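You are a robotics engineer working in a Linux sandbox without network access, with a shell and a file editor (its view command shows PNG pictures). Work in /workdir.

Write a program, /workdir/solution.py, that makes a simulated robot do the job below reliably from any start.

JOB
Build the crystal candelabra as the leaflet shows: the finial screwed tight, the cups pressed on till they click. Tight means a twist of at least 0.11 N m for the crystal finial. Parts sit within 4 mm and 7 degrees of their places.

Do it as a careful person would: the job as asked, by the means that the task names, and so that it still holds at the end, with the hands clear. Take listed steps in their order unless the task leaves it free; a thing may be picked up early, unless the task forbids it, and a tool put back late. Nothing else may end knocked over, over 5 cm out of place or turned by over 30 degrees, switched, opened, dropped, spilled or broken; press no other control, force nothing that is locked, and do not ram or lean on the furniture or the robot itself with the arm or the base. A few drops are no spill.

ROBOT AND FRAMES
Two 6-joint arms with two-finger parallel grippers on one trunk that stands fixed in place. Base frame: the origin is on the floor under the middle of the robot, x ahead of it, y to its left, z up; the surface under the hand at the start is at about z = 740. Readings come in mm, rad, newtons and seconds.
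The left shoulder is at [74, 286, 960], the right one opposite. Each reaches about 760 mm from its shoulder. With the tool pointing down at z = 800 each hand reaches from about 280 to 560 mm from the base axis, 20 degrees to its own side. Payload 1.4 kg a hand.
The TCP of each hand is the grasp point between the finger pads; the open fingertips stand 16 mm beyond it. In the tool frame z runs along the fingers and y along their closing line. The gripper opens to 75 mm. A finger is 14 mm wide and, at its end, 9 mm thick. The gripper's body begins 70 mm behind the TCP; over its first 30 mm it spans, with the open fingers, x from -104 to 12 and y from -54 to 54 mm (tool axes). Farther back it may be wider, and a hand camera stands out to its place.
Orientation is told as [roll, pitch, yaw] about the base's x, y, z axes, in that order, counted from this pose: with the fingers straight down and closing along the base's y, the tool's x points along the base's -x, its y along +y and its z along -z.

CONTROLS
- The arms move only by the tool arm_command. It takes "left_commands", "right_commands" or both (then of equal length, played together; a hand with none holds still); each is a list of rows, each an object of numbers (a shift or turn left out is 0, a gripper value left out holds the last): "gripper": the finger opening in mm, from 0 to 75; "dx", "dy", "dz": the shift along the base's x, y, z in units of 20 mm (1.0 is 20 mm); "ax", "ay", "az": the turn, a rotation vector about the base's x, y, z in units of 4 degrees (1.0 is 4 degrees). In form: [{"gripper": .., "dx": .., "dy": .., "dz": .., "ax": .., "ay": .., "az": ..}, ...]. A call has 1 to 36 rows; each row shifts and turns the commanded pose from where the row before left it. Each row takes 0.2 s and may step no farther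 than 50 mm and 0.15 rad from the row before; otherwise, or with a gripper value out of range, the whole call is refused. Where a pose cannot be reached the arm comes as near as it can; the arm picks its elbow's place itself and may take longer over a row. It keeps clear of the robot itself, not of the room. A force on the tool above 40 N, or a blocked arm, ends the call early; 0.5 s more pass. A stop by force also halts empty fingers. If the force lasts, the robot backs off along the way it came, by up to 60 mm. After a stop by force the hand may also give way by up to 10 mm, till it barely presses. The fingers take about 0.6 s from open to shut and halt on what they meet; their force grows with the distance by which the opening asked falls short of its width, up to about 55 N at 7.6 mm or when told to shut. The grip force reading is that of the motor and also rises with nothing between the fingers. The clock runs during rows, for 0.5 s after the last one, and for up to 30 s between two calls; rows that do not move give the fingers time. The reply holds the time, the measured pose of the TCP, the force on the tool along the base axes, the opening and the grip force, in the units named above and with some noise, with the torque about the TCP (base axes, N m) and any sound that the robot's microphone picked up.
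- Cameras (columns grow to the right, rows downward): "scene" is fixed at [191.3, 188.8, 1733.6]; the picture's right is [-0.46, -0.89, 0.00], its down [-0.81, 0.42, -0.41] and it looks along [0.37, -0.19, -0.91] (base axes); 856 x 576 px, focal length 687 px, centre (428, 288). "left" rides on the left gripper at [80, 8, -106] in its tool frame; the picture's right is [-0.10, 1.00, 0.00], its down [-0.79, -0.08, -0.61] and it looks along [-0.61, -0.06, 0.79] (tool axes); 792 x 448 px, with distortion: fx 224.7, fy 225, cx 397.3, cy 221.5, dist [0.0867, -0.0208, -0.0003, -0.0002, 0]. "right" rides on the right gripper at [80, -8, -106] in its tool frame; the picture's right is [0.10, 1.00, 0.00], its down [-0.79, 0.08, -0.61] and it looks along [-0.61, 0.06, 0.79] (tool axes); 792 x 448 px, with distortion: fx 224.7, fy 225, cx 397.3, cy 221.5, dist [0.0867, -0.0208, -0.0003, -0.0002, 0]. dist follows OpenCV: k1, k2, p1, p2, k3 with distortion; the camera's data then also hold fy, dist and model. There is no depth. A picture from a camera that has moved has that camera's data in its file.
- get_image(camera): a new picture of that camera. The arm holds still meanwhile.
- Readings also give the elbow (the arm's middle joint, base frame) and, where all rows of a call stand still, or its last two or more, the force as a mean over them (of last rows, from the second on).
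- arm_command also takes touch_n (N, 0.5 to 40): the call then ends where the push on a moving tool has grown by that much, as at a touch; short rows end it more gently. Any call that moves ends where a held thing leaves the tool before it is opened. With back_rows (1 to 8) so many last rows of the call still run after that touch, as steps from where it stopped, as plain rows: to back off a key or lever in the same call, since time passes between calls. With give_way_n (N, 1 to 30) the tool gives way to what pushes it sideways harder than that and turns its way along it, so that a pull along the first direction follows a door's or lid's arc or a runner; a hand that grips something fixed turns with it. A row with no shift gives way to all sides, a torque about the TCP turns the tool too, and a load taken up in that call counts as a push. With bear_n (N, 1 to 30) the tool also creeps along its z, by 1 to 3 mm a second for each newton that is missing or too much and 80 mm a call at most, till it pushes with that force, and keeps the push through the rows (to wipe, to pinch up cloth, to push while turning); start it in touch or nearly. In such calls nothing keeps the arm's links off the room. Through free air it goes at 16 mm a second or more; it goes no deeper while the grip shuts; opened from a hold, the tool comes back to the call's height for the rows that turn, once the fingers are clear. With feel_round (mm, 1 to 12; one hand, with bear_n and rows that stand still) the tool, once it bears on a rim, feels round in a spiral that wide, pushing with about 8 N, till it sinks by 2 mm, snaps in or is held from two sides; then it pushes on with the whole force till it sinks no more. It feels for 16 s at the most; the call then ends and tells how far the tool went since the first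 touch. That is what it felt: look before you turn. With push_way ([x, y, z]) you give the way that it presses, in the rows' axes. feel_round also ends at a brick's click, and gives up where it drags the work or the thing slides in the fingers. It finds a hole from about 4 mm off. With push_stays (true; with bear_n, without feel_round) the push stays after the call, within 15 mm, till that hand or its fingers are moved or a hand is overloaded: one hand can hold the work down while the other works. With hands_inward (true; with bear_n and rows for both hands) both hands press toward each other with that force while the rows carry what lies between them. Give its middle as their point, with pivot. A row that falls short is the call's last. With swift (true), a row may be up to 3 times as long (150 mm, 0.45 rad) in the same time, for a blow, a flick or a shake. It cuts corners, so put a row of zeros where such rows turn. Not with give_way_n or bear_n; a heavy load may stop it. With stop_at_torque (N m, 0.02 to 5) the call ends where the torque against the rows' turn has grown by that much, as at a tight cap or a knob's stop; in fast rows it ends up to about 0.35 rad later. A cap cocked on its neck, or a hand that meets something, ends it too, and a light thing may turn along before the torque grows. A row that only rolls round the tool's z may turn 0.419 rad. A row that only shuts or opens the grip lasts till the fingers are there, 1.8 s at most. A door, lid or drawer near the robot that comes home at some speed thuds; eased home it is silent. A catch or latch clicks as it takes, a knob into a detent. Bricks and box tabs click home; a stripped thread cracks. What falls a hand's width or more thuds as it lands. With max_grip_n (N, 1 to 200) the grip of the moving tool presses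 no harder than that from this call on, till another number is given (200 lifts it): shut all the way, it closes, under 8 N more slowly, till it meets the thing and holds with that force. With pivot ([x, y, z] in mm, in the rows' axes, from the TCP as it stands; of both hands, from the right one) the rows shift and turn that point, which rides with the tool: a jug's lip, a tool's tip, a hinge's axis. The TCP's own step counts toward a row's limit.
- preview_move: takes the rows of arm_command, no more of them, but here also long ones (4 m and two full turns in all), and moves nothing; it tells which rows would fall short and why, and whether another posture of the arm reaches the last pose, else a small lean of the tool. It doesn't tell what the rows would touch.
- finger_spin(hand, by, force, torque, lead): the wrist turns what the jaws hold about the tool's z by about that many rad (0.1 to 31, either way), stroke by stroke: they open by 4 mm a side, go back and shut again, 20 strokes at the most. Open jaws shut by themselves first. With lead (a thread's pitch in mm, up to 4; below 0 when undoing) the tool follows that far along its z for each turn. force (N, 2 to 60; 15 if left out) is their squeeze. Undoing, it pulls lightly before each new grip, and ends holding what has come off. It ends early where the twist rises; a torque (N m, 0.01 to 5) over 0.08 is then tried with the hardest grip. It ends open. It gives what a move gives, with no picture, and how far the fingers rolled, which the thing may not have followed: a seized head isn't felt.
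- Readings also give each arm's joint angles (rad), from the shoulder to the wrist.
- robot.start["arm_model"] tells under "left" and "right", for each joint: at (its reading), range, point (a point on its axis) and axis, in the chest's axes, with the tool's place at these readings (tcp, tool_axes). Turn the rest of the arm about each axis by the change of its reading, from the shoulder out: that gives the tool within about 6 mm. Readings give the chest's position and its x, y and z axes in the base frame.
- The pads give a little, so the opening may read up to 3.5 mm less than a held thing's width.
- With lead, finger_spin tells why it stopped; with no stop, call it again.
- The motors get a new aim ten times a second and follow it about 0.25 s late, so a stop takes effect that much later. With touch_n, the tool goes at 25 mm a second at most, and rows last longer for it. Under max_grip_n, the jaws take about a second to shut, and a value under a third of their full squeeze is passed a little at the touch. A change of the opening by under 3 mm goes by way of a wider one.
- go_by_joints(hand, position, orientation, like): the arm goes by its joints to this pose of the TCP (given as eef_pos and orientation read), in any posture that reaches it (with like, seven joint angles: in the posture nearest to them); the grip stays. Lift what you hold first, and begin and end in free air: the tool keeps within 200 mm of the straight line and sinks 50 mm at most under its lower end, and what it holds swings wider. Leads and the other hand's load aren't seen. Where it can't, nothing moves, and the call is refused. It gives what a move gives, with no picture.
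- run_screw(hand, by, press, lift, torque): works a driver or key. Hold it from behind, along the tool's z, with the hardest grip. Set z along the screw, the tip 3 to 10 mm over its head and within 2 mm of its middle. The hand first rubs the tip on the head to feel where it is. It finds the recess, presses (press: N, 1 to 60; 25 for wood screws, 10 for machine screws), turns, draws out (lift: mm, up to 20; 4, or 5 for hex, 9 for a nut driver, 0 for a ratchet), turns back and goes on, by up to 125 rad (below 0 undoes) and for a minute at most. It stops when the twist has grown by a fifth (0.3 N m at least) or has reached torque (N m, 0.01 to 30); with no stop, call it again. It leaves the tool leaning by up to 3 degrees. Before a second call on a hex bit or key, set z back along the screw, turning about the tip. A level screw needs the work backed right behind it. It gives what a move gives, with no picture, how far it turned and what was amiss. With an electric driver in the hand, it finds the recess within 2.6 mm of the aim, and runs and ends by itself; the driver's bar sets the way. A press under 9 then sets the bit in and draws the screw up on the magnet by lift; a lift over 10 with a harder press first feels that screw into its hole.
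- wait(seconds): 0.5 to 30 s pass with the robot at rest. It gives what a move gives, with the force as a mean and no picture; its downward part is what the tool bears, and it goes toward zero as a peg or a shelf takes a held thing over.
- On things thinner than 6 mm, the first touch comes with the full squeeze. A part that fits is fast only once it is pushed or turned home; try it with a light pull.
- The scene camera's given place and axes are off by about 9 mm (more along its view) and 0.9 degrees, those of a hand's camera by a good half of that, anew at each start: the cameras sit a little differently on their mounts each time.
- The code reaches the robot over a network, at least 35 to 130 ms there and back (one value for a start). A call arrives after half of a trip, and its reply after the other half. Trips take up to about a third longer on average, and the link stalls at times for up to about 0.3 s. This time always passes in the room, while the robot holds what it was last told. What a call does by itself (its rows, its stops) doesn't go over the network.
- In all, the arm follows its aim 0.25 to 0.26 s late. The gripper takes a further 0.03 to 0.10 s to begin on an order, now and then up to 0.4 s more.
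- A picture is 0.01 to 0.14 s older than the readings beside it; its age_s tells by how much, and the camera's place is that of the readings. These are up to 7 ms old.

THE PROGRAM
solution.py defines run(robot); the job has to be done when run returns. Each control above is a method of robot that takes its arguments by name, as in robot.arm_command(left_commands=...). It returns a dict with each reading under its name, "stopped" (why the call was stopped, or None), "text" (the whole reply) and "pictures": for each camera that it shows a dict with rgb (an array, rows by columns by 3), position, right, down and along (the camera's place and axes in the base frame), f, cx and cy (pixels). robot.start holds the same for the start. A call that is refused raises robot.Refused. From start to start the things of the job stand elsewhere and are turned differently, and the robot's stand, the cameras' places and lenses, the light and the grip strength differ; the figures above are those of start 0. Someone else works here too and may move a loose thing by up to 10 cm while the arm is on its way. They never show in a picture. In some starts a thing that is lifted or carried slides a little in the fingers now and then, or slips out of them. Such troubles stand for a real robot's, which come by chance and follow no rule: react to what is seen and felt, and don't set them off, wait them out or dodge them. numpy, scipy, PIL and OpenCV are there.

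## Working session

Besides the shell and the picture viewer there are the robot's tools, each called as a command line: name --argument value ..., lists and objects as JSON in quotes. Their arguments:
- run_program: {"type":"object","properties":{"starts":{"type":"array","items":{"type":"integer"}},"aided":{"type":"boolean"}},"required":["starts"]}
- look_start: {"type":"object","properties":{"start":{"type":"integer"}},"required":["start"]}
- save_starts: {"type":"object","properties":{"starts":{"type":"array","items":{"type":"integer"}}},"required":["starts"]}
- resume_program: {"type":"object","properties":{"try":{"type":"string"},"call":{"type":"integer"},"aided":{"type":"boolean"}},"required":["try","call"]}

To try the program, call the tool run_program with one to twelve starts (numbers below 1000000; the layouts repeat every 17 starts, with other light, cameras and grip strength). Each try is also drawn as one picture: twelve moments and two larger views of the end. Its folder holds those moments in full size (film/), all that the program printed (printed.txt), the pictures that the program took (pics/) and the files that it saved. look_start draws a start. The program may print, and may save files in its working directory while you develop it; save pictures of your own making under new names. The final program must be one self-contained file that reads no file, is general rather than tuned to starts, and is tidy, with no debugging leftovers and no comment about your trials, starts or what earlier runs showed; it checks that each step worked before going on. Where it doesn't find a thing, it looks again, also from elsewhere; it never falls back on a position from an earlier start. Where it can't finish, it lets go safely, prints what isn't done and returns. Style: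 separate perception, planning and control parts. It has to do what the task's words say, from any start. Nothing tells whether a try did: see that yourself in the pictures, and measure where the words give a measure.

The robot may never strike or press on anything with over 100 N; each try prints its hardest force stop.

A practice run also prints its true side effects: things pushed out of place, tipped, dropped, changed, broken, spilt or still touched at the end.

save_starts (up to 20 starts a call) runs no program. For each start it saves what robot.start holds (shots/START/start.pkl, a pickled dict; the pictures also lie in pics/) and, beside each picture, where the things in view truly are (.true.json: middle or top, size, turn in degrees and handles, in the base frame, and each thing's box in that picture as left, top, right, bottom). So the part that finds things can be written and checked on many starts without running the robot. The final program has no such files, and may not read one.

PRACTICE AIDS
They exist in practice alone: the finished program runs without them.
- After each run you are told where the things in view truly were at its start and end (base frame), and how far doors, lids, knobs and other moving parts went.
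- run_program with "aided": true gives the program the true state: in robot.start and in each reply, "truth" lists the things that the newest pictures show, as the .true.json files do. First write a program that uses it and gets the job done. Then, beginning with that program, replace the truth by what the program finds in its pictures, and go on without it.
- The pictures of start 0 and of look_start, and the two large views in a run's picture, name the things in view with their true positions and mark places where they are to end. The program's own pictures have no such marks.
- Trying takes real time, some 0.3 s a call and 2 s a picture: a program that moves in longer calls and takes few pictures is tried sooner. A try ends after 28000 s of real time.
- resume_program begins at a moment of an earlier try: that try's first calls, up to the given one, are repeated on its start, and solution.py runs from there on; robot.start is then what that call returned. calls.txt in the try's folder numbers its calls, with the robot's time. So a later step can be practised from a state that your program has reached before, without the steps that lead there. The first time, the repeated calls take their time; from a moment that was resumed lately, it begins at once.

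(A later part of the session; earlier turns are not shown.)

```bash
cd /workdir; ls; wc -l src/*.py; cat src/10_geometry.py src/20_kit.py
```

```text
D.json
F.json
__pycache__
app.py
ba.py
build.py
devhook.py
devkit.py
devrun.py
dv.py
exp1.py
exp2.py
explib.py
fba.py
kin.py
pics
plan.py
poses.pkl
runs
shots
solution.py
src
start0
t1.py
t2.py
t3.py
t4.py
t5.py
t6.py
t7.py
t8.py
t9.py
tmp
tools.py
  294 src/10_geometry.py
  137 src/20_kit.py
  243 src/30_fit.py
  132 src/35_find.py
  112 src/38_scene.py
   87 src/40_arm_model.py
  254 src/50_plan.py
  174 src/60_control.py
  128 src/70_job.py
 1561 total
"""Builds the crystal candelabra: ball, spacer, barrel, crown, finial, drops, cups, candles.

Perception fits the outlines of the kit's shapes to the pictures of the two hand cameras.
That locates the cameras, the parts and whatever a hand holds in one common frame.
Planning picks the hand poses, and control moves the arms there and feels the parts home.
Lengths are in mm, angles in rad unless a name says otherwise, forces in N.
"""
import cv2
import numpy as np
from scipy.optimize import least_squares
from scipy.spatial import ConvexHull
from scipy.spatial.transform import Rotation

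# ======================================================================== geometry

UP = np.array([0.0, 0.0, 1.0])
FINGERS_DOWN = np.diag([-1.0, 1.0, -1.0])
DEG = np.pi / 180


def unit(v):
    v = np.asarray(v, float)
    return v / np.maximum(np.linalg.norm(v, axis=-1, keepdims=True), 1e-12)


def turn(rotvec):
    return cv2.Rodrigues(np.asarray(rotvec, float))[0]


def rotvec_of(rotation):
    return cv2.Rodrigues(np.ascontiguousarray(rotation))[0].ravel()


def pose(position=(0, 0, 0), rotation=None):
    result = np.eye(4)
    result[:3, 3] = position
    if rotation is not None:
        result[:3, :3] = rotation
    return result


def upright(x, y, z, yaw=0.0):
    return pose((x, y, z), turn(UP * yaw))


def inverse(frame):
    return pose(-frame[:3, 3] @ frame[:3, :3], frame[:3, :3].T)


def place(frame, points):
    return np.asarray(points, float) @ frame[:3, :3].T + frame[:3, 3]


def unplace(frame, points):
    return (np.asarray(points, float) - frame[:3, 3]) @ frame[:3, :3]


def shifted(frame, shift):
    return pose(frame[:3, 3] + shift, frame[:3, :3])


def turned(frame, rotvec, about=None):
    about = frame[:3, 3] if about is None else about
    rotation = turn(rotvec)
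    return pose(about + rotation @ (frame[:3, 3] - about), rotation @ frame[:3, :3])


def difference(a, b):
    """Shift and rotation vector that take pose b to pose a."""
    return np.r_[a[:3, 3] - b[:3, 3], rotvec_of(a[:3, :3] @ b[:3, :3].T)]


def stepped(frame, step):
    return shifted(turned(frame, step[3:]), step[:3])


def swing(a, b):
    """The shortest rotation vector from direction a to direction b."""
    axis = np.cross(unit(a), unit(b))
    if np.linalg.norm(axis) < 1e-9 and np.dot(a, b) < 0:
        return np.pi * unit(np.cross(a, (0.6, 0.48, 0.64)))
    return unit(axis) * np.arctan2(np.linalg.norm(axis), unit(a) @ unit(b))


def yaw_of(frame):
    return np.arctan2(frame[1, 0], frame[0, 0])


def lean_of(frame):
    return np.arccos(np.clip(frame[2, 2], -1, 1))


def wrapped(angle, period=2 * np.pi):
    return (angle + period / 2) % period - period / 2


def heading(angle):
    return np.array([np.cos(angle), np.sin(angle), 0.0])


def spread(start, end, spacing):
    """Fractions along a line at about that spacing, and the points there."""
    count = int(np.clip(np.linalg.norm(end - start) / spacing, 1, 120))
    share = (np.arange(count) + 0.5) / count
    return start + share[:, None] * (end - start)


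class Lathe:
    """A solid of revolution. Its profile (radius, height) runs from below round the outside."""

    def __init__(self, profile, colour=None, slack=0.15, creases=(), at=(0, 0, 0), axis=UP,
                 hollow=False):
        self.profile = np.array(profile, float)
        self.colour, self.slack, self.hollow = colour, slack, hollow
        self.crease = np.isin(np.arange(1, len(profile) - 1), creases)
        self.frame = pose(at, turn(swing(UP, axis)))
        self.run = np.diff(self.profile, axis=0)
        self.normal = unit(self.run[:, ::-1] * (1, -1))
        low, high = self.profile[:, 1].min(), self.profile[:, 1].max()
        self.centre = place(self.frame, (0, 0, (low + high) / 2))
        self.radius = np.hypot(self.profile[:, 0].max(), (high - low) / 2)

    def outline(self, eye, spacing):
        """Points of the visible edges, their tangents, and outward directions (0 at creases)."""
        eye = unplace(self.frame, eye)
        r, z = self.profile.T
        count = int(np.clip(2 * np.pi * r.max() / spacing, 8, 140))
        angle = (np.arange(count) + 0.5) * 2 * np.pi / count
        radial = np.c_[np.cos(angle), np.sin(angle), np.zeros(count)]
        nr, nz = self.normal.T
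        level = nr * r[:-1] - nz * (eye[2] - z[:-1])
        facing = nr[:, None] * (radial @ eye) > level[:, None]
        convex = self.run[:-1, 0] * self.run[1:, 1] > self.run[:-1, 1] * self.run[1:, 0]
        rim = (facing[:-1] != facing[1:]) & convex[:, None]
        crease = facing[:-1] & facing[1:] & self.crease[:, None]
        thinned = np.arange(count) % np.maximum(1, r.max() // np.maximum(r[1:-1], 1))[:, None] == 0
        i, k = np.nonzero((rim | crease) & thinned)
        mean = self.normal[i] + self.normal[i + 1]
        points = [radial[k] * r[i + 1, None] + UP * z[i + 1, None]]
        tangents = [np.cross(UP, radial[k])]
        outward = [(radial[k] * mean[:, :1] + UP * mean[:, 1:]) * rim[i, k, None]]
        away, bearing = np.hypot(eye[0], eye[1]), np.arctan2(eye[1], eye[0])
        for i in np.nonzero((np.abs(level) < nr * away) & (self.run[:, 1] > 0.6 * spacing))[0]:
            for side in (-1, 1):
                out = heading(bearing + side * np.arccos(level[i] / (nr[i] * away)))
                start, end = out * r[i] + UP * z[i], out * r[i + 1] + UP * z[i + 1]
                points.append(spread(start, end, spacing))
                tangents.append(np.tile(unit(end - start), (len(points[-1]), 1)))
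                outward.append(np.tile(out, (len(points[-1]), 1)))
        rotation = self.frame[:3, :3].T
        return (place(self.frame, np.vstack(points)), np.vstack(tangents) @ rotation,
                np.vstack(outward) @ rotation)

    def hides(self, eye, points, grow):
        """Which sight lines from the eye to the points pass through the solid."""
        eye = unplace(self.frame, eye)
        ray = unplace(self.frame, points) - eye
        wall = self.run[:, 1] > 0.3
        r, z = self.profile[:-1][wall].T[:, :, None]
        dr, dz = self.run[wall].T[:, :, None]
        rise = np.where(np.abs(ray[:, 2]) < 1e-6, 1e-6, ray[:, 2])
        inset = min(grow, 0) * np.minimum(dz, 1) / 2
        a, b = (z - inset - eye[2]) / rise, (z + dz + inset - eye[2]) / rise
        first, last = np.maximum(np.minimum(a, b), 0), np.minimum(np.maximum(a, b), 1)
        slope = dr / dz
        r0 = r + slope * (eye[2] - z) + grow * np.hypot(1, slope)
        r1 = slope * rise
        square = ray[:, 0] ** 2 + ray[:, 1] ** 2 - r1 ** 2
        linear = ray[:, :2] @ eye[:2] - r0 * r1
        nearest = np.clip(-linear / np.maximum(square, 1e-9), first, last)
        inside = np.zeros(first.shape, bool)
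        for t in (first, last, nearest):
            inside |= (np.hypot(eye[0] + t * ray[:, 0], eye[1] + t * ray[:, 1]) < r0 + t * r1)
        return (inside & (first < last)).any(axis=0)

    def skin(self, count=10):
        """Points spread over the surface."""
        ring = np.array([heading(2 * np.pi * k / count) for k in range(count)])
        steps = np.vstack([self.profile] + [spread(a, b, 8.0) for a, b in
                                            zip(self.profile, self.profile[1:])])
        ring = ring[:1] * 0 if self.profile[:, 0].max() < 3.5 else ring
        points = steps[:, None, :1] * ring + steps[:, None, 1:] * UP
        return place(self.frame, points.reshape(-1, 3))


class Hull:
    """A convex solid. Edges lists the pairs of corners to look for; all rims if left out."""

    hollow = False

    def __init__(self, corners, colour=None, slack=0.15, edges=None):
        self.corners = np.array(corners, float)
        self.colour, self.slack = colour, slack
        hull = ConvexHull(self.corners)
        self.planes = hull.equations
        self.edges = [(*np.delete(face, k), i, j)
                      for i, face in enumerate(hull.simplices)
                      for k, j in enumerate(hull.neighbors[i])
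                      if i < j and self.planes[i, :3] @ self.planes[j, :3] < 0.9999]
        self.lines = {tuple(sorted(np.delete(face, k))) for face in hull.simplices for k in range(3)}
        if edges is not None:
            wanted = [set(edge) for edge in edges]
            self.edges = [edge for edge in self.edges if set(edge[:2]) in wanted]
        self.centre = self.corners.mean(axis=0)
        self.radius = np.linalg.norm(self.corners - self.centre, axis=1).max()

    def outline(self, eye, spacing):
        facing = self.planes @ np.r_[eye, 1] > 0
        points, tangents, outward = ([np.zeros((0, 3))] for _ in range(3))
        for a, b, i, j in self.edges:
            if facing[i] != facing[j]:
                start, end = self.corners[a], self.corners[b]
                points.append(spread(start, end, spacing))
                tangents.append(np.tile(unit(end - start), (len(points[-1]), 1)))
                mean = self.planes[i, :3] + self.planes[j, :3]
                outward.append(np.tile(mean, (len(points[-1]), 1)))
        return np.vstack(points), np.vstack(tangents), np.vstack(outward)

    def hides(self, eye, points, grow):
        gap = (self.planes @ np.r_[eye, 1] - grow)[:, None]
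        closing = self.planes[:, :3] @ (eye - points).T
        t = gap / np.where(np.abs(closing) < 1e-9, 1e-9, closing)
        entry = np.where(closing >= 0, t, 0).max(axis=0)
        return np.maximum(entry, 0) < np.minimum(np.where(closing < 0, t, 1).min(axis=0), 1)

    def skin(self):
        lines = [spread(self.corners[a], self.corners[b], 14.0) for a, b in self.lines]
        return np.vstack([self.corners] + lines)

    def distance(self, points):
        """A lower bound of the points' distance from the solid, negative inside it."""
        return (points @ self.planes[:, :3].T + self.planes[:, 3]).max(axis=1)


class Wire:
    """A run of edges through the points, which hides nothing. Outward points off the thing."""

    hollow = True

    def __init__(self, points, outward, colour=None, slack=0.1):
        self.points, self.outward = np.array(points, float), outward
        self.colour, self.slack = colour, slack
        self.centre = self.points.mean(axis=0)

    def outline(self, eye, spacing):
        runs = [(spread(a, b, spacing), unit(b - a)) for a, b in zip(self.points, self.points[1:])]
        points = np.vstack([points for points, _ in runs])
        tangents = np.vstack([np.tile(tangent, (len(points), 1)) for points, tangent in runs])
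        return points, tangents, np.tile(self.outward, (len(points), 1))


def block(x, y, z, colour=None, slack=0.15, edges=None):
    return Hull([(a, b, c) for c in z for b in y for a in x], colour, slack, edges)


def prism(radius, low, high):
    return Hull([heading(k * np.pi / 6) * radius * 1.035 + UP * z for k in range(12)
                 for z in (low, high)])


def tube(start, end, radius, colour=None, slack=0.3):
    run = np.subtract(end, start)
    return Lathe([(radius, 0), (radius, np.linalg.norm(run))], colour, slack, at=start, axis=run)


class Body:
    """A rigid thing made of solids. Its pose is kept relative to the body that bears it."""

    def __init__(self, name, solids=(), world=None, parent=None, kind=None):
        self.name, self.solids, self.parent, self.kind = name, list(solids), parent, kind
        self.doubt = np.zeros(6)
        self.world = np.eye(4) if world is None else world

    @property
    def world(self):
        return self.local if self.parent is None else self.parent.world @ self.local

    @world.setter
    def world(self, frame):
        self.local = frame if self.parent is None else inverse(self.parent.world) @ frame

    @property
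    def position(self):
        return self.world[:3, 3]

    def rest_on(self, parent, local=None):
        world = self.world
        self.parent = parent
        self.world = world if local is None else parent.world @ local

    def lineage(self):
        return [self] + (self.parent.lineage() if self.parent else [])


# ========================================================== the kit and the grippers


class Kind:
    """A kind of part: its shape, standing on the origin, and how a hand holds it.

    The fingers close on its axis at grip_height, grip_depth beyond the TCP. Its width there is
    width. In the kit it stands shelf above the mat and sunk deep in the rack.
    """

    def __init__(self, name, solids, count=1, width=0.0, grip_height=0.0, grip_depth=4.0,
                 squeeze=40.0, shelf=0.0, sunk=0.0, yaw_period=None, weight=0.0):
        self.name, self.solids, self.count, self.width = name, solids, count, width
        self.grip_height, self.grip_depth, self.squeeze = grip_height, grip_depth, squeeze
        self.shelf, self.sunk, self.yaw_period, self.weight = shelf, sunk, yaw_period, weight
        self.skin = np.vstack([solid.skin() for solid in solids])
        self.radius = np.linalg.norm(self.skin[:, :2], axis=1).max()
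        self.height = self.skin[:, 2].max()
        self.envelope = [prism(self.radius, 0, self.height)]

    def body(self, world):
        return Body(self.name, self.solids, world, kind=self)


PAN_RADIUS, PAN_HEIGHT, PIN_HEIGHT = 85.0, 26.4, 32.7
RING_RADIUS, RING_HEIGHT = 62.0, 31.0
COLLAR_HEIGHT, ROD_HEIGHT = 34.5, 180.0
MAT_SIZE = np.array([295.7, 696.0])
TABLE_HEIGHT = 745.0


def crown_solids():
    solids = [Lathe([(0, 0), (12.6, 0), (12.6, 43.5), (0, 43.5)], 'gold')]
    arm = [(10, 16), (37.8, 4.6), (58.8, 4.1), (77.9, 8.9), (87.7, 22.7)]
    branch = [(10, 11.9), (29.9, 16.3), (51.5, 28.2)]
    for quarter in range(4):
        out, between = heading(quarter * np.pi / 2), heading((quarter + 0.5) * np.pi / 2)
        solids += [
            Lathe([(0, 24.9), (17.4, 24.9), (17.4, PAN_HEIGHT), (0, PAN_HEIGHT)], 'gold',
                  at=out * PAN_RADIUS),
            Lathe([(2.8, PAN_HEIGHT), (2.8, PIN_HEIGHT), (0, PIN_HEIGHT)], slack=0.3,
                  at=out * PAN_RADIUS),
            Lathe([(0, 25.1), (10.2, 25.1), (10.2, RING_HEIGHT), (0, RING_HEIGHT)], 'gold',
                  at=between * RING_RADIUS)]
        for way, line, radius in ((out, arm, 3.4), (between, branch, 2.2)):
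            points = [way * r + UP * z for r, z in line]
            solids += [tube(a, b, radius, 'gold') for a, b in zip(points, points[1:])]
    return solids


MAT_CORNERS = np.array([(1, -1, 0), (1, 1, 0), (-1, 1, 0), (-1, -1, 0)]) * np.r_[MAT_SIZE / 2, 0]
MAT = [Wire([a, b], unit(a + b), 'felt', 0.2) for a, b in zip(MAT_CORNERS, np.roll(MAT_CORNERS, 1, 0))]
RACK = Kind('rack', [
    block((-15.8, 15.8), (-106, 106), (60.1, 69.9), 'wood'),
    block((-15.8, 96.3), (-106, 106), (0, 8.3), 'wood'),
    block((-15.8, 15.8), (-106, -96.8), (8.3, 60.1), 'wood'),
    block((-15.8, 15.8), (96.8, 106), (8.3, 60.1), 'wood'),
    block((52.8, 96.3), (-106, 106), (8.3, 31.5), 'wood')], yaw_period=2 * np.pi)
FOOT = Kind('foot', [
    Lathe([(0, 0), (60, 0), (60, 13.7), (56.5, 16.2), (52.7, 18.5), (16.9, 24.9),
           (11.7, COLLAR_HEIGHT), (0, COLLAR_HEIGHT)], 'gold'),
    Lathe([(2.9, COLLAR_HEIGHT), (2.9, 168), (2.7, 168), (2.7, 178), (1.6, ROD_HEIGHT),
           (0, ROD_HEIGHT)])])
BALL = Kind('crystal ball bead', [
    Lathe([(0, 0), (10.7, 0), (19.6, 10.3), (19.6, 23.7), (10.7, 34), (0, 34)], 'pale', 0.5)],
    width=39, grip_height=17, squeeze=25)
SPACER = Kind('rhinestone spacer', [
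    Lathe([(0, 0), (14.1, 0), (14.1, 13), (5, 13), (0, 13)], 'pale', 0.3, creases=(2, 3))],
    width=28.5, grip_height=10, grip_depth=11, squeeze=25)
BARREL = Kind('pink barrel bead', [
    Lathe([(0, 0), (9.7, 0), (14.1, 12.4), (14.1, 31.6), (9.7, 44), (0, 44)], 'pink', 0.3)],
    width=28, grip_height=22, squeeze=25)
CROWN = Kind('crown', crown_solids(), width=25, grip_height=37, grip_depth=7, yaw_period=np.pi / 2,
             weight=1.8)
FINIAL = Kind('crystal finial', [
    Lathe([(0, 0), (10.7, 0), (8.8, 16.8)], 'gold'),
    Lathe([(8.8, 16.8), (14.6, 20), (14.6, 32), (8.4, 39), (0, 39)], 'pale', 0.6)],
    width=29.5, grip_height=26)
DROP = Kind('pink crystal drop', [
    Lathe([(0, 0), (4.5, 17.2), (3.2, 58.1)], 'pink', 0.3),
    Lathe([(0, 58.1), (9.1, 58.1), (9.1, 69.5), (4.5, 74), (0, 74)], 'pale', 0.3)],
    count=4, width=18, grip_height=68, grip_depth=11, shelf=12, sunk=58)
CUP = Kind('candle cup', [
    Lathe([(0, 0), (10.8, 0), (14.5, 11.3), (14.5, 32), (12.1, 32), (0, 32)], 'pale', 0.25,
          creases=(3, 4))], count=4, width=29, grip_height=21)
CANDLE = Kind('white taper candle', [
    Lathe([(0, 0), (10.6, 0), (10.6, 101.9), (4.8, 110), (0, 110)], 'pale')],
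    count=4, width=21, grip_height=58, shelf=8, sunk=24)
BEADS = (BALL, SPACER, BARREL)

FULL_OPENING = 75.0


class Gripper(Body):
    """A hand with its fingers and its camera. Its frame is the tool frame."""

    def __init__(self, side, world, camera_world):
        super().__init__(side, [block((-104, 14), (-54, 54), (-100, -62), slack=None),
                                block((-80, -8), (-36, 36), (-290, -100), slack=None),
                                block((-8, 58), (-16, 16), (-130, -110), slack=None)], world)
        self.camera = Body('camera', [block((-22, 22), (-16, 16), (-32, 3), slack=None)],
                           camera_world, self)
        self.fingers = [Body('finger', self._finger(sign), parent=self) for sign in (1, -1)]
        self.rail = Body('rail', [Wire([(2.1, y if side == 'right' else -y, -71.2) for y in (2, 20)],
                                       UP, 'dark')], world, self)
        self.open_to(FULL_OPENING)

    @staticmethod
    def _finger(sign):
        mirror = np.array([1, sign, 1])
        corners = [(x, y, z) for x, thick, z in ((7, 7, 16), (-8, 7, 14), (7, 25, -50), (7, 25, -70),
                                                 (-82, 25, -70)) for y in (0, thick)]
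        edges = (([(5.5, 3, 14.8), (5.8, 7.4, -11), (6.4, 22.2, -48.1)], (0, 1, 0)),
                 ([(-7, -0.1, 13.2), (-17.3, -0.1, 2), (-36.2, 1.1, -19.4)], (0, -1, 0)),
                 ([(5.6, 0.2, 15.8), (5.6, 2.6, 15.8)], (0, 0, 1)))
        return [Hull(corners * mirror, slack=None)] + [
            Wire(points * mirror, outward * mirror, 'dark') for points, outward in edges]

    def open_to(self, width):
        for finger, sign in zip(self.fingers, (1, -1)):
            finger.local = pose((0, sign * width / 2, 0))

    @property
    def pieces(self):
        return [self, self.camera] + self.fingers

    def shells(self, width):
        """The hand's hulls, each with its pose in the tool frame. The camera's comes first."""
        return ([(self.camera.local, self.camera.solids[0])]
                + [(np.eye(4), hull) for hull in self.solids]
                + [(pose((0, sign * width / 2, 0)), finger.solids[0])
                   for finger, sign in zip(self.fingers, (1, -1))])

    def skin(self, width):
        return np.vstack([place(frame, hull.skin()) for frame, hull in self.shells(width)])
```

```bash
cd /workdir; cat src/30_fit.py src/35_find.py
```

```text
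# ====================================================================== perception


# How much it counts against an edge that the same colour goes on beyond it.
SAME_COLOUR = {'dark': 0.97, 'pale': 0.3}


def step_up(value, low, high):
    return np.clip((value - low) / (high - low), 0, 1)


class View:
    """One picture, with the body that stands for its camera and those that cover part of it."""

    def __init__(self, picture, camera):
        self.camera, self.covers = camera, []
        self.rgb = picture['rgb'].astype(np.float32)
        self.size = np.array(self.rgb.shape[1::-1])
        self.focal = np.array([picture['f'], picture.get('fy', picture['f'])])
        self.middle = np.array([picture['cx'], picture['cy']]) - 0.5
        self.lens = np.array(picture.get('dist', np.zeros(5)), float)
        self.colours = self._classify()

    def _classify(self):
        """For each of the kit's colours, how well each pixel matches it, from 0 to 1."""
        smooth = cv2.GaussianBlur(self.rgb, (0, 0), 0.6) + 3
        red, green, blue = np.moveaxis(np.log(smooth), 2, 0)
        warm, purple, light = red - blue, (red + blue) / 2 - green, smooth.max(axis=2)
        pale = (light < 245) & (np.abs(purple) < 0.12) & (warm < 0.4) & (warm > -0.15)
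        pale &= light >= np.percentile(light[pale], 75) if pale.any() else False
        white = np.median(light[pale]) if pale.any() else 180.0
        if pale.any():
            warm = warm - np.clip(np.median(warm[pale]), 0.05, 0.3)
            purple = purple - np.clip(np.median(purple[pale]), -0.08, 0.03)
        glare = step_up(light, 235, 250)
        black = step_up(light / white, 0.2, 0.13)
        felt = step_up(purple, 0.1, 0.2) * step_up(warm, 0.3, 0.15) * step_up(warm, -0.6, -0.45)
        dim = step_up(light / white, 0.55, 0.4) * step_up(np.abs(warm), 0.4, 0.25) * (1 - felt)
        return {
            'felt': felt,
            'gold': np.maximum(step_up(warm, 0.45, 0.7) * step_up(purple, 0.08, 0.0), 0.4 * glare),
            'wood': step_up(warm, 0.25, 0.45) * step_up(purple, 0.12, 0.04),
            'pink': step_up(purple, 0.2, 0.32) * step_up(warm, 0.15, 0.3),
            'dark': np.maximum(dim, black),
            'pale': step_up(purple, 0.22, 0.12) * step_up(warm, 0.5, 0.3),
        }

    def project(self, points):
        """Pixels of world points; far outside the picture for points beyond the lens's field."""
        local = unplace(self.camera.world, points)
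        depth = np.maximum(local[..., 2], 1e-3)
        x, y = local[..., 0] / depth, local[..., 1] / depth
        square = x * x + y * y
        k1, k2, p1, p2 = self.lens[:4]
        gain = 1 + square * (k1 + k2 * square)
        pixels = np.stack([x * gain + 2 * p1 * x * y + p2 * (square + 2 * x * x),
                           y * gain + 2 * p2 * x * y + p1 * (square + 2 * y * y)], -1)
        return np.where(square[..., None] < 3.3, pixels * self.focal + self.middle, -1e4)

    def pixel_rates(self, points):
        """How the pixels change with the points: an array of 2 x 3 matrices."""
        base = self.project(points)
        return np.stack([self.project(points + 0.01 * axis) - base for axis in np.eye(3)], -1) * 100

    def rays(self, pixels):
        matrix = np.array([[self.focal[0], 0, self.middle[0]], [0, self.focal[1], self.middle[1]],
                           [0, 0, 1]])
        flat = cv2.undistortPointsIter(np.array(pixels, float).reshape(-1, 1, 2), matrix, self.lens,
                                       None, None, (cv2.TERM_CRITERIA_COUNT, 20, 0))[:, 0]
        return np.c_[flat, np.ones(len(flat))] @ self.camera.world[:3, :3].T

    def on_level(self, pixels, height):
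        rays = self.rays(pixels)
        eye = self.camera.position
        return eye + rays * ((height - eye[2]) / np.minimum(rays[:, 2], -1e-3))[:, None]

    def shows(self, pixels, border=3):
        return ((pixels > border) & (pixels < self.size - 1 - border)).all(axis=-1)

    def read(self, image, pixels):
        """The image's values at the pixels, an array of rows by columns by 2."""
        pixels = pixels.astype(np.float32)
        return cv2.remap(image, pixels[..., 0], pixels[..., 1], cv2.INTER_LINEAR,
                         borderMode=cv2.BORDER_REPLICATE)

    def hidden(self, points, bodies, owners=None):
        bodies = [None if body is self.camera else body for body in [*bodies, *self.covers]]
        return behind(self.camera.position, points, bodies, owners)


def behind(viewpoint, points, bodies, owners=None):
    """Which of the points lie behind one of the bodies. Owners tells whose point each is."""
    hidden = np.zeros(len(points), bool)
    distance = np.linalg.norm(points - viewpoint, axis=1)
    for index, body in enumerate(bodies):
        if body is None:
            continue
        frame = body.world
        eye, local = unplace(frame, viewpoint), unplace(frame, points)
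        rays = (local - eye) / distance[:, None]
        own = owners == index if owners is not None else np.zeros(len(points), bool)
        for solid in body.solids:
            if solid.hollow:
                continue
            offset = solid.centre - eye
            along = np.clip(rays @ offset, 0, distance)
            near = offset @ offset - 2 * along * (rays @ offset) + along ** 2
            near = (near < (solid.radius + 3) ** 2) & ~hidden
            for chosen, grow in ((near & own, -0.3), (near & ~own, 1.2)):
                if chosen.any():
                    ends = local[chosen] - rays[chosen] * (1.0 if grow < 0 else 6.0)
                    hidden[chosen] = solid.hides(eye, ends, grow)
    return hidden


class Outline:
    """The edges that a view should show of the bodies, as points with normals in the picture."""

    def __init__(self, view, bodies, others=(), spacing=3.5, clear=False):
        self.view, self.bodies = view, list(bodies)
        rows, self.solids = [np.zeros((0, 11))], []
        for index, body in enumerate(self.bodies):
            frame = body.world
            eye = unplace(frame, view.camera.position)
            for solid in body.solids:
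                if solid.slack is None:
                    continue
                away = max(np.linalg.norm(solid.centre - eye), 60)
                parts = solid.outline(eye, spacing * away / view.focal[0])
                labels = np.tile((index, len(self.solids)), (len(parts[0]), 1))
                self.solids.append(solid)
                rows.append(np.c_[place(frame, parts[0]), parts[1] @ frame[:3, :3].T,
                                  parts[2] @ frame[:3, :3].T, labels])
        rows = np.vstack(rows)
        rows = rows[view.shows(view.project(rows[:, :3]))]
        if not clear:
            rows = rows[~view.hidden(rows[:, :3], self.bodies + list(others), rows[:, 9])]
        self.points, self.owner, self.solid = rows[:, :3], *rows[:, 9:].T.astype(int)
        self.pixels, rates = view.project(self.points), view.pixel_rates(self.points)
        self.normal = unit(np.einsum('nij,nj->ni', rates, rows[:, 3:6])[:, ::-1] * (1, -1))
        self.rate = np.einsum('ni,nij->nj', self.normal, rates)
        side = np.einsum('nj,nj->n', self.rate, rows[:, 6:9])
        self.normal[side < 0] *= -1
        self.rate[side < 0] *= -1
        self.rim = side != 0
        slack = np.array([self.solids[k].slack for k in self.solid])
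        self.noise = np.hypot(0.4, slack * np.linalg.norm(self.rate, axis=1))
        self.colour = np.array([self.solids[k].colour or '' for k in self.solid])
        self.frames = [body.world for body in self.bodies]

    def evidence(self, reach):
        """Offsets along the normals, and how much each looks like the edge that is sought."""
        offsets = np.arange(-reach - 1, reach + 1.01, 0.5)
        if not len(self.points):
            return offsets[2:-2], *np.zeros((2, 0, len(offsets) - 4))
        line = self.pixels[:, None] + offsets[:, None] * self.normal[:, None]
        beside = 1.3 * self.normal[:, None, ::-1] * (1, -1)
        profile = sum(self.view.read(self.view.rgb, line + k * beside) for k in (-1, 0, 1)) / 3
        change = np.linalg.norm(profile[:, 3:] - profile[:, :-3], axis=2)
        contrast = (change[:, 1:] + change[:, :-1]) / 2
        level = 5 + 0.06 * profile[:, 2:-2].mean(axis=2)
        trust = contrast ** 2 / (contrast ** 2 + level ** 2)
        trust *= np.sqrt(contrast / (contrast.max(axis=1, keepdims=True) + 1e-6))
        line = line[:, 2:-2]
        for colour, match in self.view.colours.items():
            chosen = (self.colour == colour) & self.rim
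            if chosen.any():
                depth = 1.8 * self.normal[chosen, None]
                inside = self.view.read(match, line[chosen] - depth)
                outside = self.view.read(match, line[chosen] + depth)
                trust[chosen] *= (0.1 + 0.9 * inside) * (1 - SAME_COLOUR.get(colour, 0.6) * outside * inside)
        return offsets[2:-2], contrast, trust * self.view.shows(line, 1)

    def search(self, reach, keep=4):
        """Finds the best few edges across each point."""
        offsets, contrast, trust = self.evidence(reach)
        before, here, after = contrast[:, :-2], contrast[:, 1:-1], contrast[:, 2:]
        trust = trust[:, 1:-1] * ((here > before) & (here >= after))
        peak = offsets[1:-1] + 0.25 * (before - after) / np.minimum(before - 2 * here + after, -1e-6)
        best = np.argsort(-trust, axis=1)[:, :keep]
        self.found = np.clip(np.take_along_axis(peak, best, 1), -reach, reach)
        self.trust = np.take_along_axis(trust, best, 1)

    def misfit(self, blur):
        """With the bodies where they are now: the points, their pixel errors and their weights."""
        points = self.points.copy()
        for index, body in enumerate(self.bodies):
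            chosen = self.owner == index
            points[chosen] = place(body.world @ inverse(self.frames[index]), points[chosen])
        moved = np.einsum('ni,ni->n', self.view.project(points) - self.pixels, self.normal)
        errors = self.found - moved[:, None]
        odds = self.trust * np.exp(-0.5 * errors ** 2 / (blur ** 2 + self.noise[:, None] ** 2))
        total = odds.sum(axis=1) + 1e-12
        return points, (odds * errors).sum(axis=1) / total, total / (total + 0.15)

    def jacobian(self, points, body):
        """How the points' pixels move across the edges with a step of the body."""
        sign = np.array([body in other.lineage() for other in self.bodies], float)[self.owner]
        sign -= body in self.view.camera.lineage()
        return sign[:, None] * np.c_[self.rate, np.cross(points - body.position, self.rate)]

    def support(self, body):
        """The share of the body's expected edges that the picture bears out, and their number."""
        chosen = self.owner == self.bodies.index(body)
        weights = self.misfit(0.6)[2][chosen]
        return (weights.mean() if len(weights) else 0.0), len(weights)


def freedom(shift, lean_deg=0.0, yaw_deg=0.0, lift=None):
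    """How far a body may be from where it is thought to be, as one standard deviation."""
    lift = shift if lift is None else lift
    return np.maximum([shift, shift, lift, lean_deg * DEG, lean_deg * DEG, yaw_deg * DEG], 1e-5)


def fit(views, bodies, loose, reaches=(7, 3), others=(), clear=False):
    """Moves the loose bodies until the outlines match the views. Returns the outlines.

    The others only hide things. With clear, nothing does.
    """
    start = {body: body.local for body in loose}
    prior = np.concatenate(list(loose.values())) ** -2.0
    for reach in reaches:
        outlines = [Outline(view, bodies, others, clear=clear) for view in views]
        for outline in outlines:
            outline.search(reach)
        for blur in np.geomspace(reach / 2, max(reach / 8, 0.5), 6):
            drift = [difference(body.world, (body.parent.world if body.parent else np.eye(4))
                                @ start[body]) for body in loose]
            matrix, vector = np.diag(prior), -prior * np.concatenate(drift)
            for outline in outlines:
                points, errors, weights = outline.misfit(blur)
                jacobian = np.hstack([outline.jacobian(points, body) for body in loose])
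                weighted = jacobian.T * weights / (3 * outline.noise ** 2 + blur ** 2)
                matrix += weighted @ jacobian
                vector += weighted @ errors
            steps = np.linalg.solve(matrix, vector).reshape(-1, 6)
            for body, step in sorted(zip(loose, steps), key=lambda pair: -len(pair[0].lineage())):
                body.world = stepped(body.world, step)
    for body, deviation in zip(loose, np.sqrt(np.diag(np.linalg.inv(matrix))).reshape(-1, 6)):
        body.doubt = deviation
    return outlines


def mean_support(outlines, body):
    """How well all the views together bear the body out, from 0 to 1."""
    shares, counts = np.array([outline.support(body) for outline in outlines]).T
    return shares @ counts / (counts.sum() + 8)


def calibrate_mount(gripper, views):
    """Finds where the camera truly sits on the hand, from the outlines of the open fingers."""
    camera, marks = gripper.camera, gripper.fingers + [gripper.rail]
    stated, results = camera.local, []
    for x, z in ((0, 0), (-7, 0), (7, 0), (0, -9), (0, 9), (-7, 9), (7, 9), (-7, -9), (7, -9)):
        camera.local = shifted(stated, (x, 0, z))
        outlines = fit(views, marks, {camera: freedom(6, 0.4, 0.4)}, (40, 20, 10, 4), clear=True)
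        results.append((min(mean_support(outlines, mark) for mark in marks), camera.local))
    camera.local = pose(max(results, key=lambda result: result[0])[1][:3, 3], stated[:3, :3])
    outlines = fit(views, marks, {camera: freedom(6, 0.4, 0.4)}, (5, 3), clear=True)
    return min(mean_support(outlines, finger) for finger in gripper.fingers)


def rough_mat(views, height):
    """The pose at which a mat of its size covers the most felt in the views, or None."""
    points = []
    for view in views:
        mask = cv2.morphologyEx(np.uint8(view.colours['felt'] > 0.6), cv2.MORPH_OPEN, np.ones((5, 5)))
        rows, columns = np.nonzero(mask[::3, ::3])
        if len(rows):
            points.append(view.on_level(3 * np.c_[columns, rows], height)[:, :2])
    if sum(map(len, points)) < 300:
        return None
    points, cell, best = np.vstack(points), 8.0, (0, None)
    middle, bins = np.median(points, axis=0), np.arange(-75.5, 76) * cell
    for yaw in np.arange(-90, 90, 3) * DEG:
        axes = turn(UP * yaw)[:2, :2]
        felt = np.float32(np.histogram2d(*((points - middle) @ axes).T, bins)[0] > 0)
        cover = cv2.GaussianBlur(cv2.blur(felt, tuple(int(n) for n in MAT_SIZE[::-1] / cell)), (0, 0), 2)
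        if cover.max() > best[0]:
            centre = (np.array(np.unravel_index(cover.argmax(), cover.shape)) - 75) * cell
            best = (cover.max(), upright(*middle + axes @ centre, height, yaw))
    return best[1]


def sweep(view, body, places, blind, tolerance):
    """For the body shifted to each place: how many of its rim's points the view bears out,
    and how many it should show."""
    found, expected = np.zeros((2, len(places)))
    home = body.world
    tiles = np.unique(np.round(places[:, :2] / 80), axis=0, return_inverse=True)[1].ravel()
    for tile in np.unique(tiles):
        chosen = np.nonzero(tiles == tile)[0]
        body.world = pose(places[chosen].mean(axis=0), home[:3, :3])
        outline = Outline(view, [body], spacing=4, clear=len(body.solids) < 3)
        rim = np.nonzero(outline.rim & (outline.colour != ''))[0]
        rim = rim[::len(rim) // 70 + 1]
        if not len(rim):
            continue
        pixels = view.project(outline.points[rim] + (places[chosen] - body.position)[:, None])
        across = outline.normal[rim] * (1 + tolerance * np.linalg.norm(outline.rate[rim], axis=1))[:, None]
        inner, outer = view.read(view.rgb, pixels - across), view.read(view.rgb, pixels + across)
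        contrast = ((inner - outer) ** 2).sum(axis=2)
        trust = contrast / (contrast + (8 + 0.1 * inner.mean(axis=2)) ** 2)
        for colour in set(outline.colour[rim]):
            mine = outline.colour[rim] == colour
            inside = view.read(view.colours[colour], (pixels - across)[:, mine])
            outside = view.read(view.colours[colour], (pixels + across)[:, mine])
            trust[:, mine] *= inside * (1 - 0.7 * outside)
        seen = view.shows(pixels) * (1 - view.read(blind, pixels))
        found[chosen], expected[chosen] = (trust * seen).sum(axis=1), seen.sum(axis=1)
    body.world = home
    return found, expected


def blind_spots(view, bodies):
    """An image that is 1 where one of the bodies stands before the mat."""
    step = 4
    pixels = np.stack(np.meshgrid(*(np.arange(0, n, step) + 1.5 for n in view.size)), -1)
    ends = view.camera.position + 2000 * unit(view.rays(pixels))
    hidden = view.hidden(ends, bodies).reshape(pixels.shape[:2])
    return cv2.resize(np.float32(hidden), tuple(view.size))


def coverage(views, blinds, solids, rotation, places, count):
    """For the solids at each place, the share of some points in them that show their colour."""
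    marks = [(point, solid.colour) for solid in solids if solid.colour
             for point in solid.centre + 0.6 * (solid.skin() - solid.centre)]
    marks = [marks[int(i)] for i in np.linspace(0, len(marks) - 1, count + 2)[1:-1]]
    if count == 1:
        marks = [(solids[0].centre, solids[0].colour)]
    found, expected = np.zeros((2, len(places)))
    for view, blind in zip(views, blinds):
        for point, colour in marks:
            pixels = view.project(places + rotation @ point)
            u, v = np.clip(pixels.round(), 0, view.size - 1).astype(int).T
            seen = view.shows(pixels) * (1 - blind[v, u])
            found += seen * view.colours[colour][v, u]
            expected += seen
    return found / (expected + 0.25 * count)


def candidates(views, blinds, kind, floor, others, area):
    """Bodies of the kind, standing upright, that the views bear out, each with its score.

    They are sought within the area, a half length and width about the floor's origin.
    """
    step = float(np.clip(kind.radius / 15, 3, 7))
    x, y = np.meshgrid(*(np.arange(-half, half, step) for half in area))
    places = place(floor, np.c_[x.ravel(), y.ravel(), np.full(x.size, kind.shelf)])
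    yaws = np.arange(0, kind.yaw_period, step / kind.radius) if kind.yaw_period else [0]
    rotations = [floor[:3, :3] @ turn(UP * yaw) for yaw in yaws]
    if kind.yaw_period:
        places = places[np.argsort(-coverage(views, blinds, kind.solids, np.eye(3), places, 1))[:700]]
    covered = np.array([coverage(views, blinds, kind.solids, rotation, places,
                                 24 if kind.yaw_period else 8) for rotation in rotations])
    least = np.sort(covered, axis=None)[-40] if kind.yaw_period else 0.22 if kind.sunk else 0.3
    guesses = []
    for rotation, likely in zip(rotations, covered >= least):
        if likely.any():
            body = kind.body(pose(rotation=rotation))
            found, expected = np.sum([sweep(view, body, places[likely], blind, 0.55 * step)
                                      for view, blind in zip(views, blinds)], axis=0)
            scores = found / (expected + 12)
            guesses += [(scores[i], pose(places[likely][i], rotation)) for i in np.argsort(-scores)[:900]]
    results, tried = [], []
    for score, frame in sorted(guesses, key=lambda guess: -guess[0]):
        if len(results) >= 3 * kind.count + 4 or score < 0.12:
            break
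        if all(np.linalg.norm(frame[:3, 3] - point) > np.clip(kind.radius, 14, 40) for point in tried):
            body = kind.body(frame)
            loose = {body: freedom(step, 0, 5 if kind.yaw_period else 0, lift=0)}
            outlines = fit(views, [body], loose, (6, 3), others)
            results.append(((score + mean_support(outlines, body)) / 2, body))
            tried += [frame[:3, 3], body.position]
    return results
```

```bash
cd /workdir; cat src/38_scene.py src/40_arm_model.py
```

```text
class Trouble(Exception):
    """A step did not work. The message says what was seen or felt."""


class Scene:
    """What is known of the mat and the things on it, kept up to date from the hand cameras."""

    SEEN = 0.3

    def __init__(self, link, arms):
        self.link, self.arms = link, arms
        self.mat = None
        self.things = []

    @property
    def level(self):
        return self.mat.position[2]

    def of_kind(self, kind):
        return [thing for thing in self.things if thing.kind is kind]

    def hands(self):
        return [piece for arm in self.arms for piece in arm.gripper.pieces]

    def views(self, arms):
        return [View(self.link.picture(arm.side), arm.gripper.camera) for arm in arms]

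    def find_mat(self, views):
        """Fixes the common frame by the mat, as both hands see it."""
        rough = rough_mat(views, TABLE_HEIGHT)
        if rough is None:
            return False
        guesses = [arm.gripper.world for arm in self.arms]
        results = []
        for nudge in ((0, 0), (25, 0), (-25, 0), (0, 30), (0, -30)):
            mat = Body('mat', MAT, rough @ pose((*nudge, 0)))
            for arm, guess in zip(self.arms, guesses):
                arm.gripper.world = guess
            loose = {mat: freedom(60, 0, 8, lift=12),
                     **{arm.gripper: freedom(6, 3, 3) for arm in self.arms}}
            outlines = fit(views, [mat], loose, (50, 30, 16, 8, 3), self.hands())
            results.append((min(outline.support(mat)[0] for outline in outlines), mat,
                            [(arm.gripper.world, arm.gripper.doubt) for arm in self.arms]))
            if results[-1][0] > 0.55:
                break
        support, mat, hands = max(results, key=lambda result: result[0])
        for arm, guess, (frame, doubt) in zip(self.arms, guesses, hands):
            arm.gripper.world, arm.gripper.doubt = (frame if support > self.SEEN else guess), doubt
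            if support > self.SEEN:
                arm.learn()
        self.mat = mat if support > self.SEEN else None
        return self.mat is not None

    def look(self, arms, loose=None, reaches=(10, 5, 3)):
        """Takes a picture with each arm, and fits the hands and the loose things to them."""
        loose, views = loose or {}, self.views(arms)
        hands = {arm.gripper: arm.doubt() for arm in arms}
        grippers = [arm.gripper for arm in self.arms]
        unsure = [thing for thing in self.things if any(
            body in grippers or loose.get(body, [0])[0] > 2 for body in thing.lineage())]
        steady = [self.mat] + [thing for thing in self.things if thing not in unsure]
        wide = max(doubt[:3].max() + 200 * doubt[3:].max() for doubt in hands.values())
        fit(views, steady, hands, (30, 16, 8) if wide > 9 else (14, 7), self.hands() + unsure)
        outlines = fit(views, [self.mat] + self.things, {**hands, **loose}, reaches, self.hands())
        for arm, outline in zip(arms, outlines):
            if outline.misfit(0.6)[2].mean() > self.SEEN:
                arm.learn()
            arm.refresh()
        return outlines

    def snapshot(self, arm):
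        """A view from where the arm is now, that stays valid when the arm has moved on."""
        view = self.look([arm])[0].view
        view.camera = Body('camera', world=view.camera.world)
        view.covers = [Body(piece.name, piece.solids, piece.world) for piece in self.hands()
                       if piece is not arm.gripper.camera]
        return view

    def take_stock(self, views, wanted):
        """Adds as many things of each kind as wanted, if the views show them."""
        for group in ((FOOT,), (RACK,), (CROWN,), (DROP, CANDLE), BEADS + (FINIAL, CUP)):
            kinds = [kind for kind in group if wanted.get(kind)]
            if not kinds:
                continue
            covers = [thing for thing in self.things if not (kinds[0].sunk and thing.kind is RACK)]
            blinds = [blind_spots(view, covers) for view in views]
            found = []
            for kind in kinds:
                for rack in self.of_kind(RACK) if kind.sunk else [None]:
                    floor = rack.world @ pose((40, 0, 0)) if rack else self.mat.world
                    found += candidates(views, blinds, kind, floor, self.things,
                                        (55, 105) if rack else MAT_SIZE / 2 + 40)
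            missing = dict(wanted)
            for score, body in sorted(found, key=lambda result: -result[0]):
                if score > self.SEEN and missing[body.kind] and not self.crowded(body):
                    missing[body.kind] -= 1
                    body.score = score
                    self.things.append(body)

    def crowded(self, body):
        """Whether another thing takes up the room of this one."""
        for thing in self.things:
            points = unplace(body.world, place(thing.world, thing.kind.skin))
            if thing.kind is RACK and body.kind.sunk:
                continue
            radius = min(body.kind.radius, 60) - 4
            if ((np.hypot(*points[:, :2].T) < radius) & (np.abs(points[:, 2] - body.kind.height / 2)
                                                         < body.kind.height / 2 + 2)).any():
                return True
        return False


class Chain:
    """An arm's joints, as the robot describes them."""

    def __init__(self, start, side):
        model = start['arm_model'][side]
        self.used = np.nonzero(np.any(model['axis'], axis=1))[0]
        chest = pose(start['chest position'], np.array(start['chest axes']).T)
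        self.rest = np.array(model['at'])[self.used]
        self.low, self.high = np.array(model['range'])[self.used].T
        self.points = place(chest, model['point'])[self.used]
        self.axes = unit(np.array(model['axis'])[self.used] @ chest[:3, :3].T)
        self.tool = chest @ pose(model['tcp'], turn(rotvec_of(np.array(model['tool_axes']).T)))

    def forward(self, angles):
        """The tool's pose, its Jacobian, and a point on each joint's axis."""
        rotation, shift = np.eye(3), np.zeros(3)
        points, axes = np.zeros((2, len(angles), 3))
        for i, change in enumerate(angles - self.rest):
            points[i], axes[i] = rotation @ self.points[i] + shift, rotation @ self.axes[i]
            rotation = rotation @ turn(self.axes[i] * change)
            shift = points[i] - rotation @ self.points[i]
        tool = pose(shift, rotation) @ self.tool
        return tool, np.c_[np.cross(axes, tool[:3, 3] - points), axes].T, points

    def solve(self, goal, angles):
        """The joint angles nearest to the given ones that reach the goal, or None."""
        scale = np.repeat([1, 200], 3)
        for _ in range(25):
            tool, jacobian, _ = self.forward(angles)
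            error, jacobian = difference(goal, tool) * scale, jacobian * scale[:, None]
            if np.abs(error).max() < 0.3:
                return angles
            step = np.linalg.solve(jacobian.T @ jacobian + 20 * np.eye(6), jacobian.T @ error)
            moved = np.clip(angles + step / max(1, 2 * np.abs(step).max()), self.low, self.high)
            if np.abs(moved - angles).max() < 1e-4:
                break
            angles = moved
        return None

    def margin(self, angles):
        """How far the nearest joint is from its stop, or the elbow from being stretched out."""
        return min((angles - self.low).min(), (self.high - angles).min(), angles[2] - 0.35)


class Deviation:
    """How the hand's true pose differs from the motors' reading, learnt from the pictures.

    A Kalman filter holds the joints' offsets, their sag, the offsets of hand and base, and a
    remainder that counts only near the pose of the last picture.
    """

    LASTING = np.r_[np.full(6, 2 * DEG), 0.005, 0.005, 0.02, np.full(3, 4), np.full(3, DEG),
                    np.full(3, 8)]
    PASSING = freedom(0.9, 0.2, 0.2)
    LINK_WEIGHTS = np.array([0, 12.7, 9.8, 3.9, 3.9, 6.9])

    def __init__(self, chain):
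        self.chain, self.seen_at = chain, np.eye(4)
        self.state = np.zeros(len(self.LASTING) + 6)
        self.covariance = np.diag(np.r_[self.LASTING, self.PASSING] ** 2)

    def _model(self, angles):
        tool, jacobian, points = self.chain.forward(angles)
        centres = (points + np.vstack([points[1:], tool[:3, 3]])) / 2
        torques = [self.LINK_WEIGHTS[i:] @ np.cross(centres[i:] - points[i], -UP)
                   @ jacobian[3:, i] / 1000 for i in (1, 2, 3)]
        rates = np.hstack([jacobian, jacobian[:, 1:4] * torques, np.kron(np.eye(2), tool[:3, :3]),
                           np.eye(6, 3), np.eye(6)])
        away = np.linalg.norm(difference(tool, self.seen_at) * np.repeat([1, 200], 3))
        keep = np.r_[np.ones(len(self.LASTING)), np.full(6, np.exp(-away / 120))]
        covariance = self.covariance * np.outer(keep, keep)
        covariance[-6:, -6:] += np.diag((1.02 - keep[-1] ** 2) * self.PASSING ** 2)
        return tool, rates, self.state * keep, covariance

    def at(self, angles):
        """The step from the read pose to the true one, and its standard deviation."""
        _, rates, state, covariance = self._model(angles)
        return rates @ state, np.sqrt(np.diag(rates @ covariance @ rates.T))

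    def learn(self, angles, step, doubt):
        self.seen_at, rates, state, covariance = self._model(angles)
        noise = np.diag(doubt ** 2 + freedom(0.1, 0.02, 0.02) ** 2)
        gain = covariance @ rates.T @ np.linalg.inv(rates @ covariance @ rates.T + noise)
        self.state = state + gain @ (step - rates @ state)
        self.covariance = covariance - gain @ rates @ covariance
```

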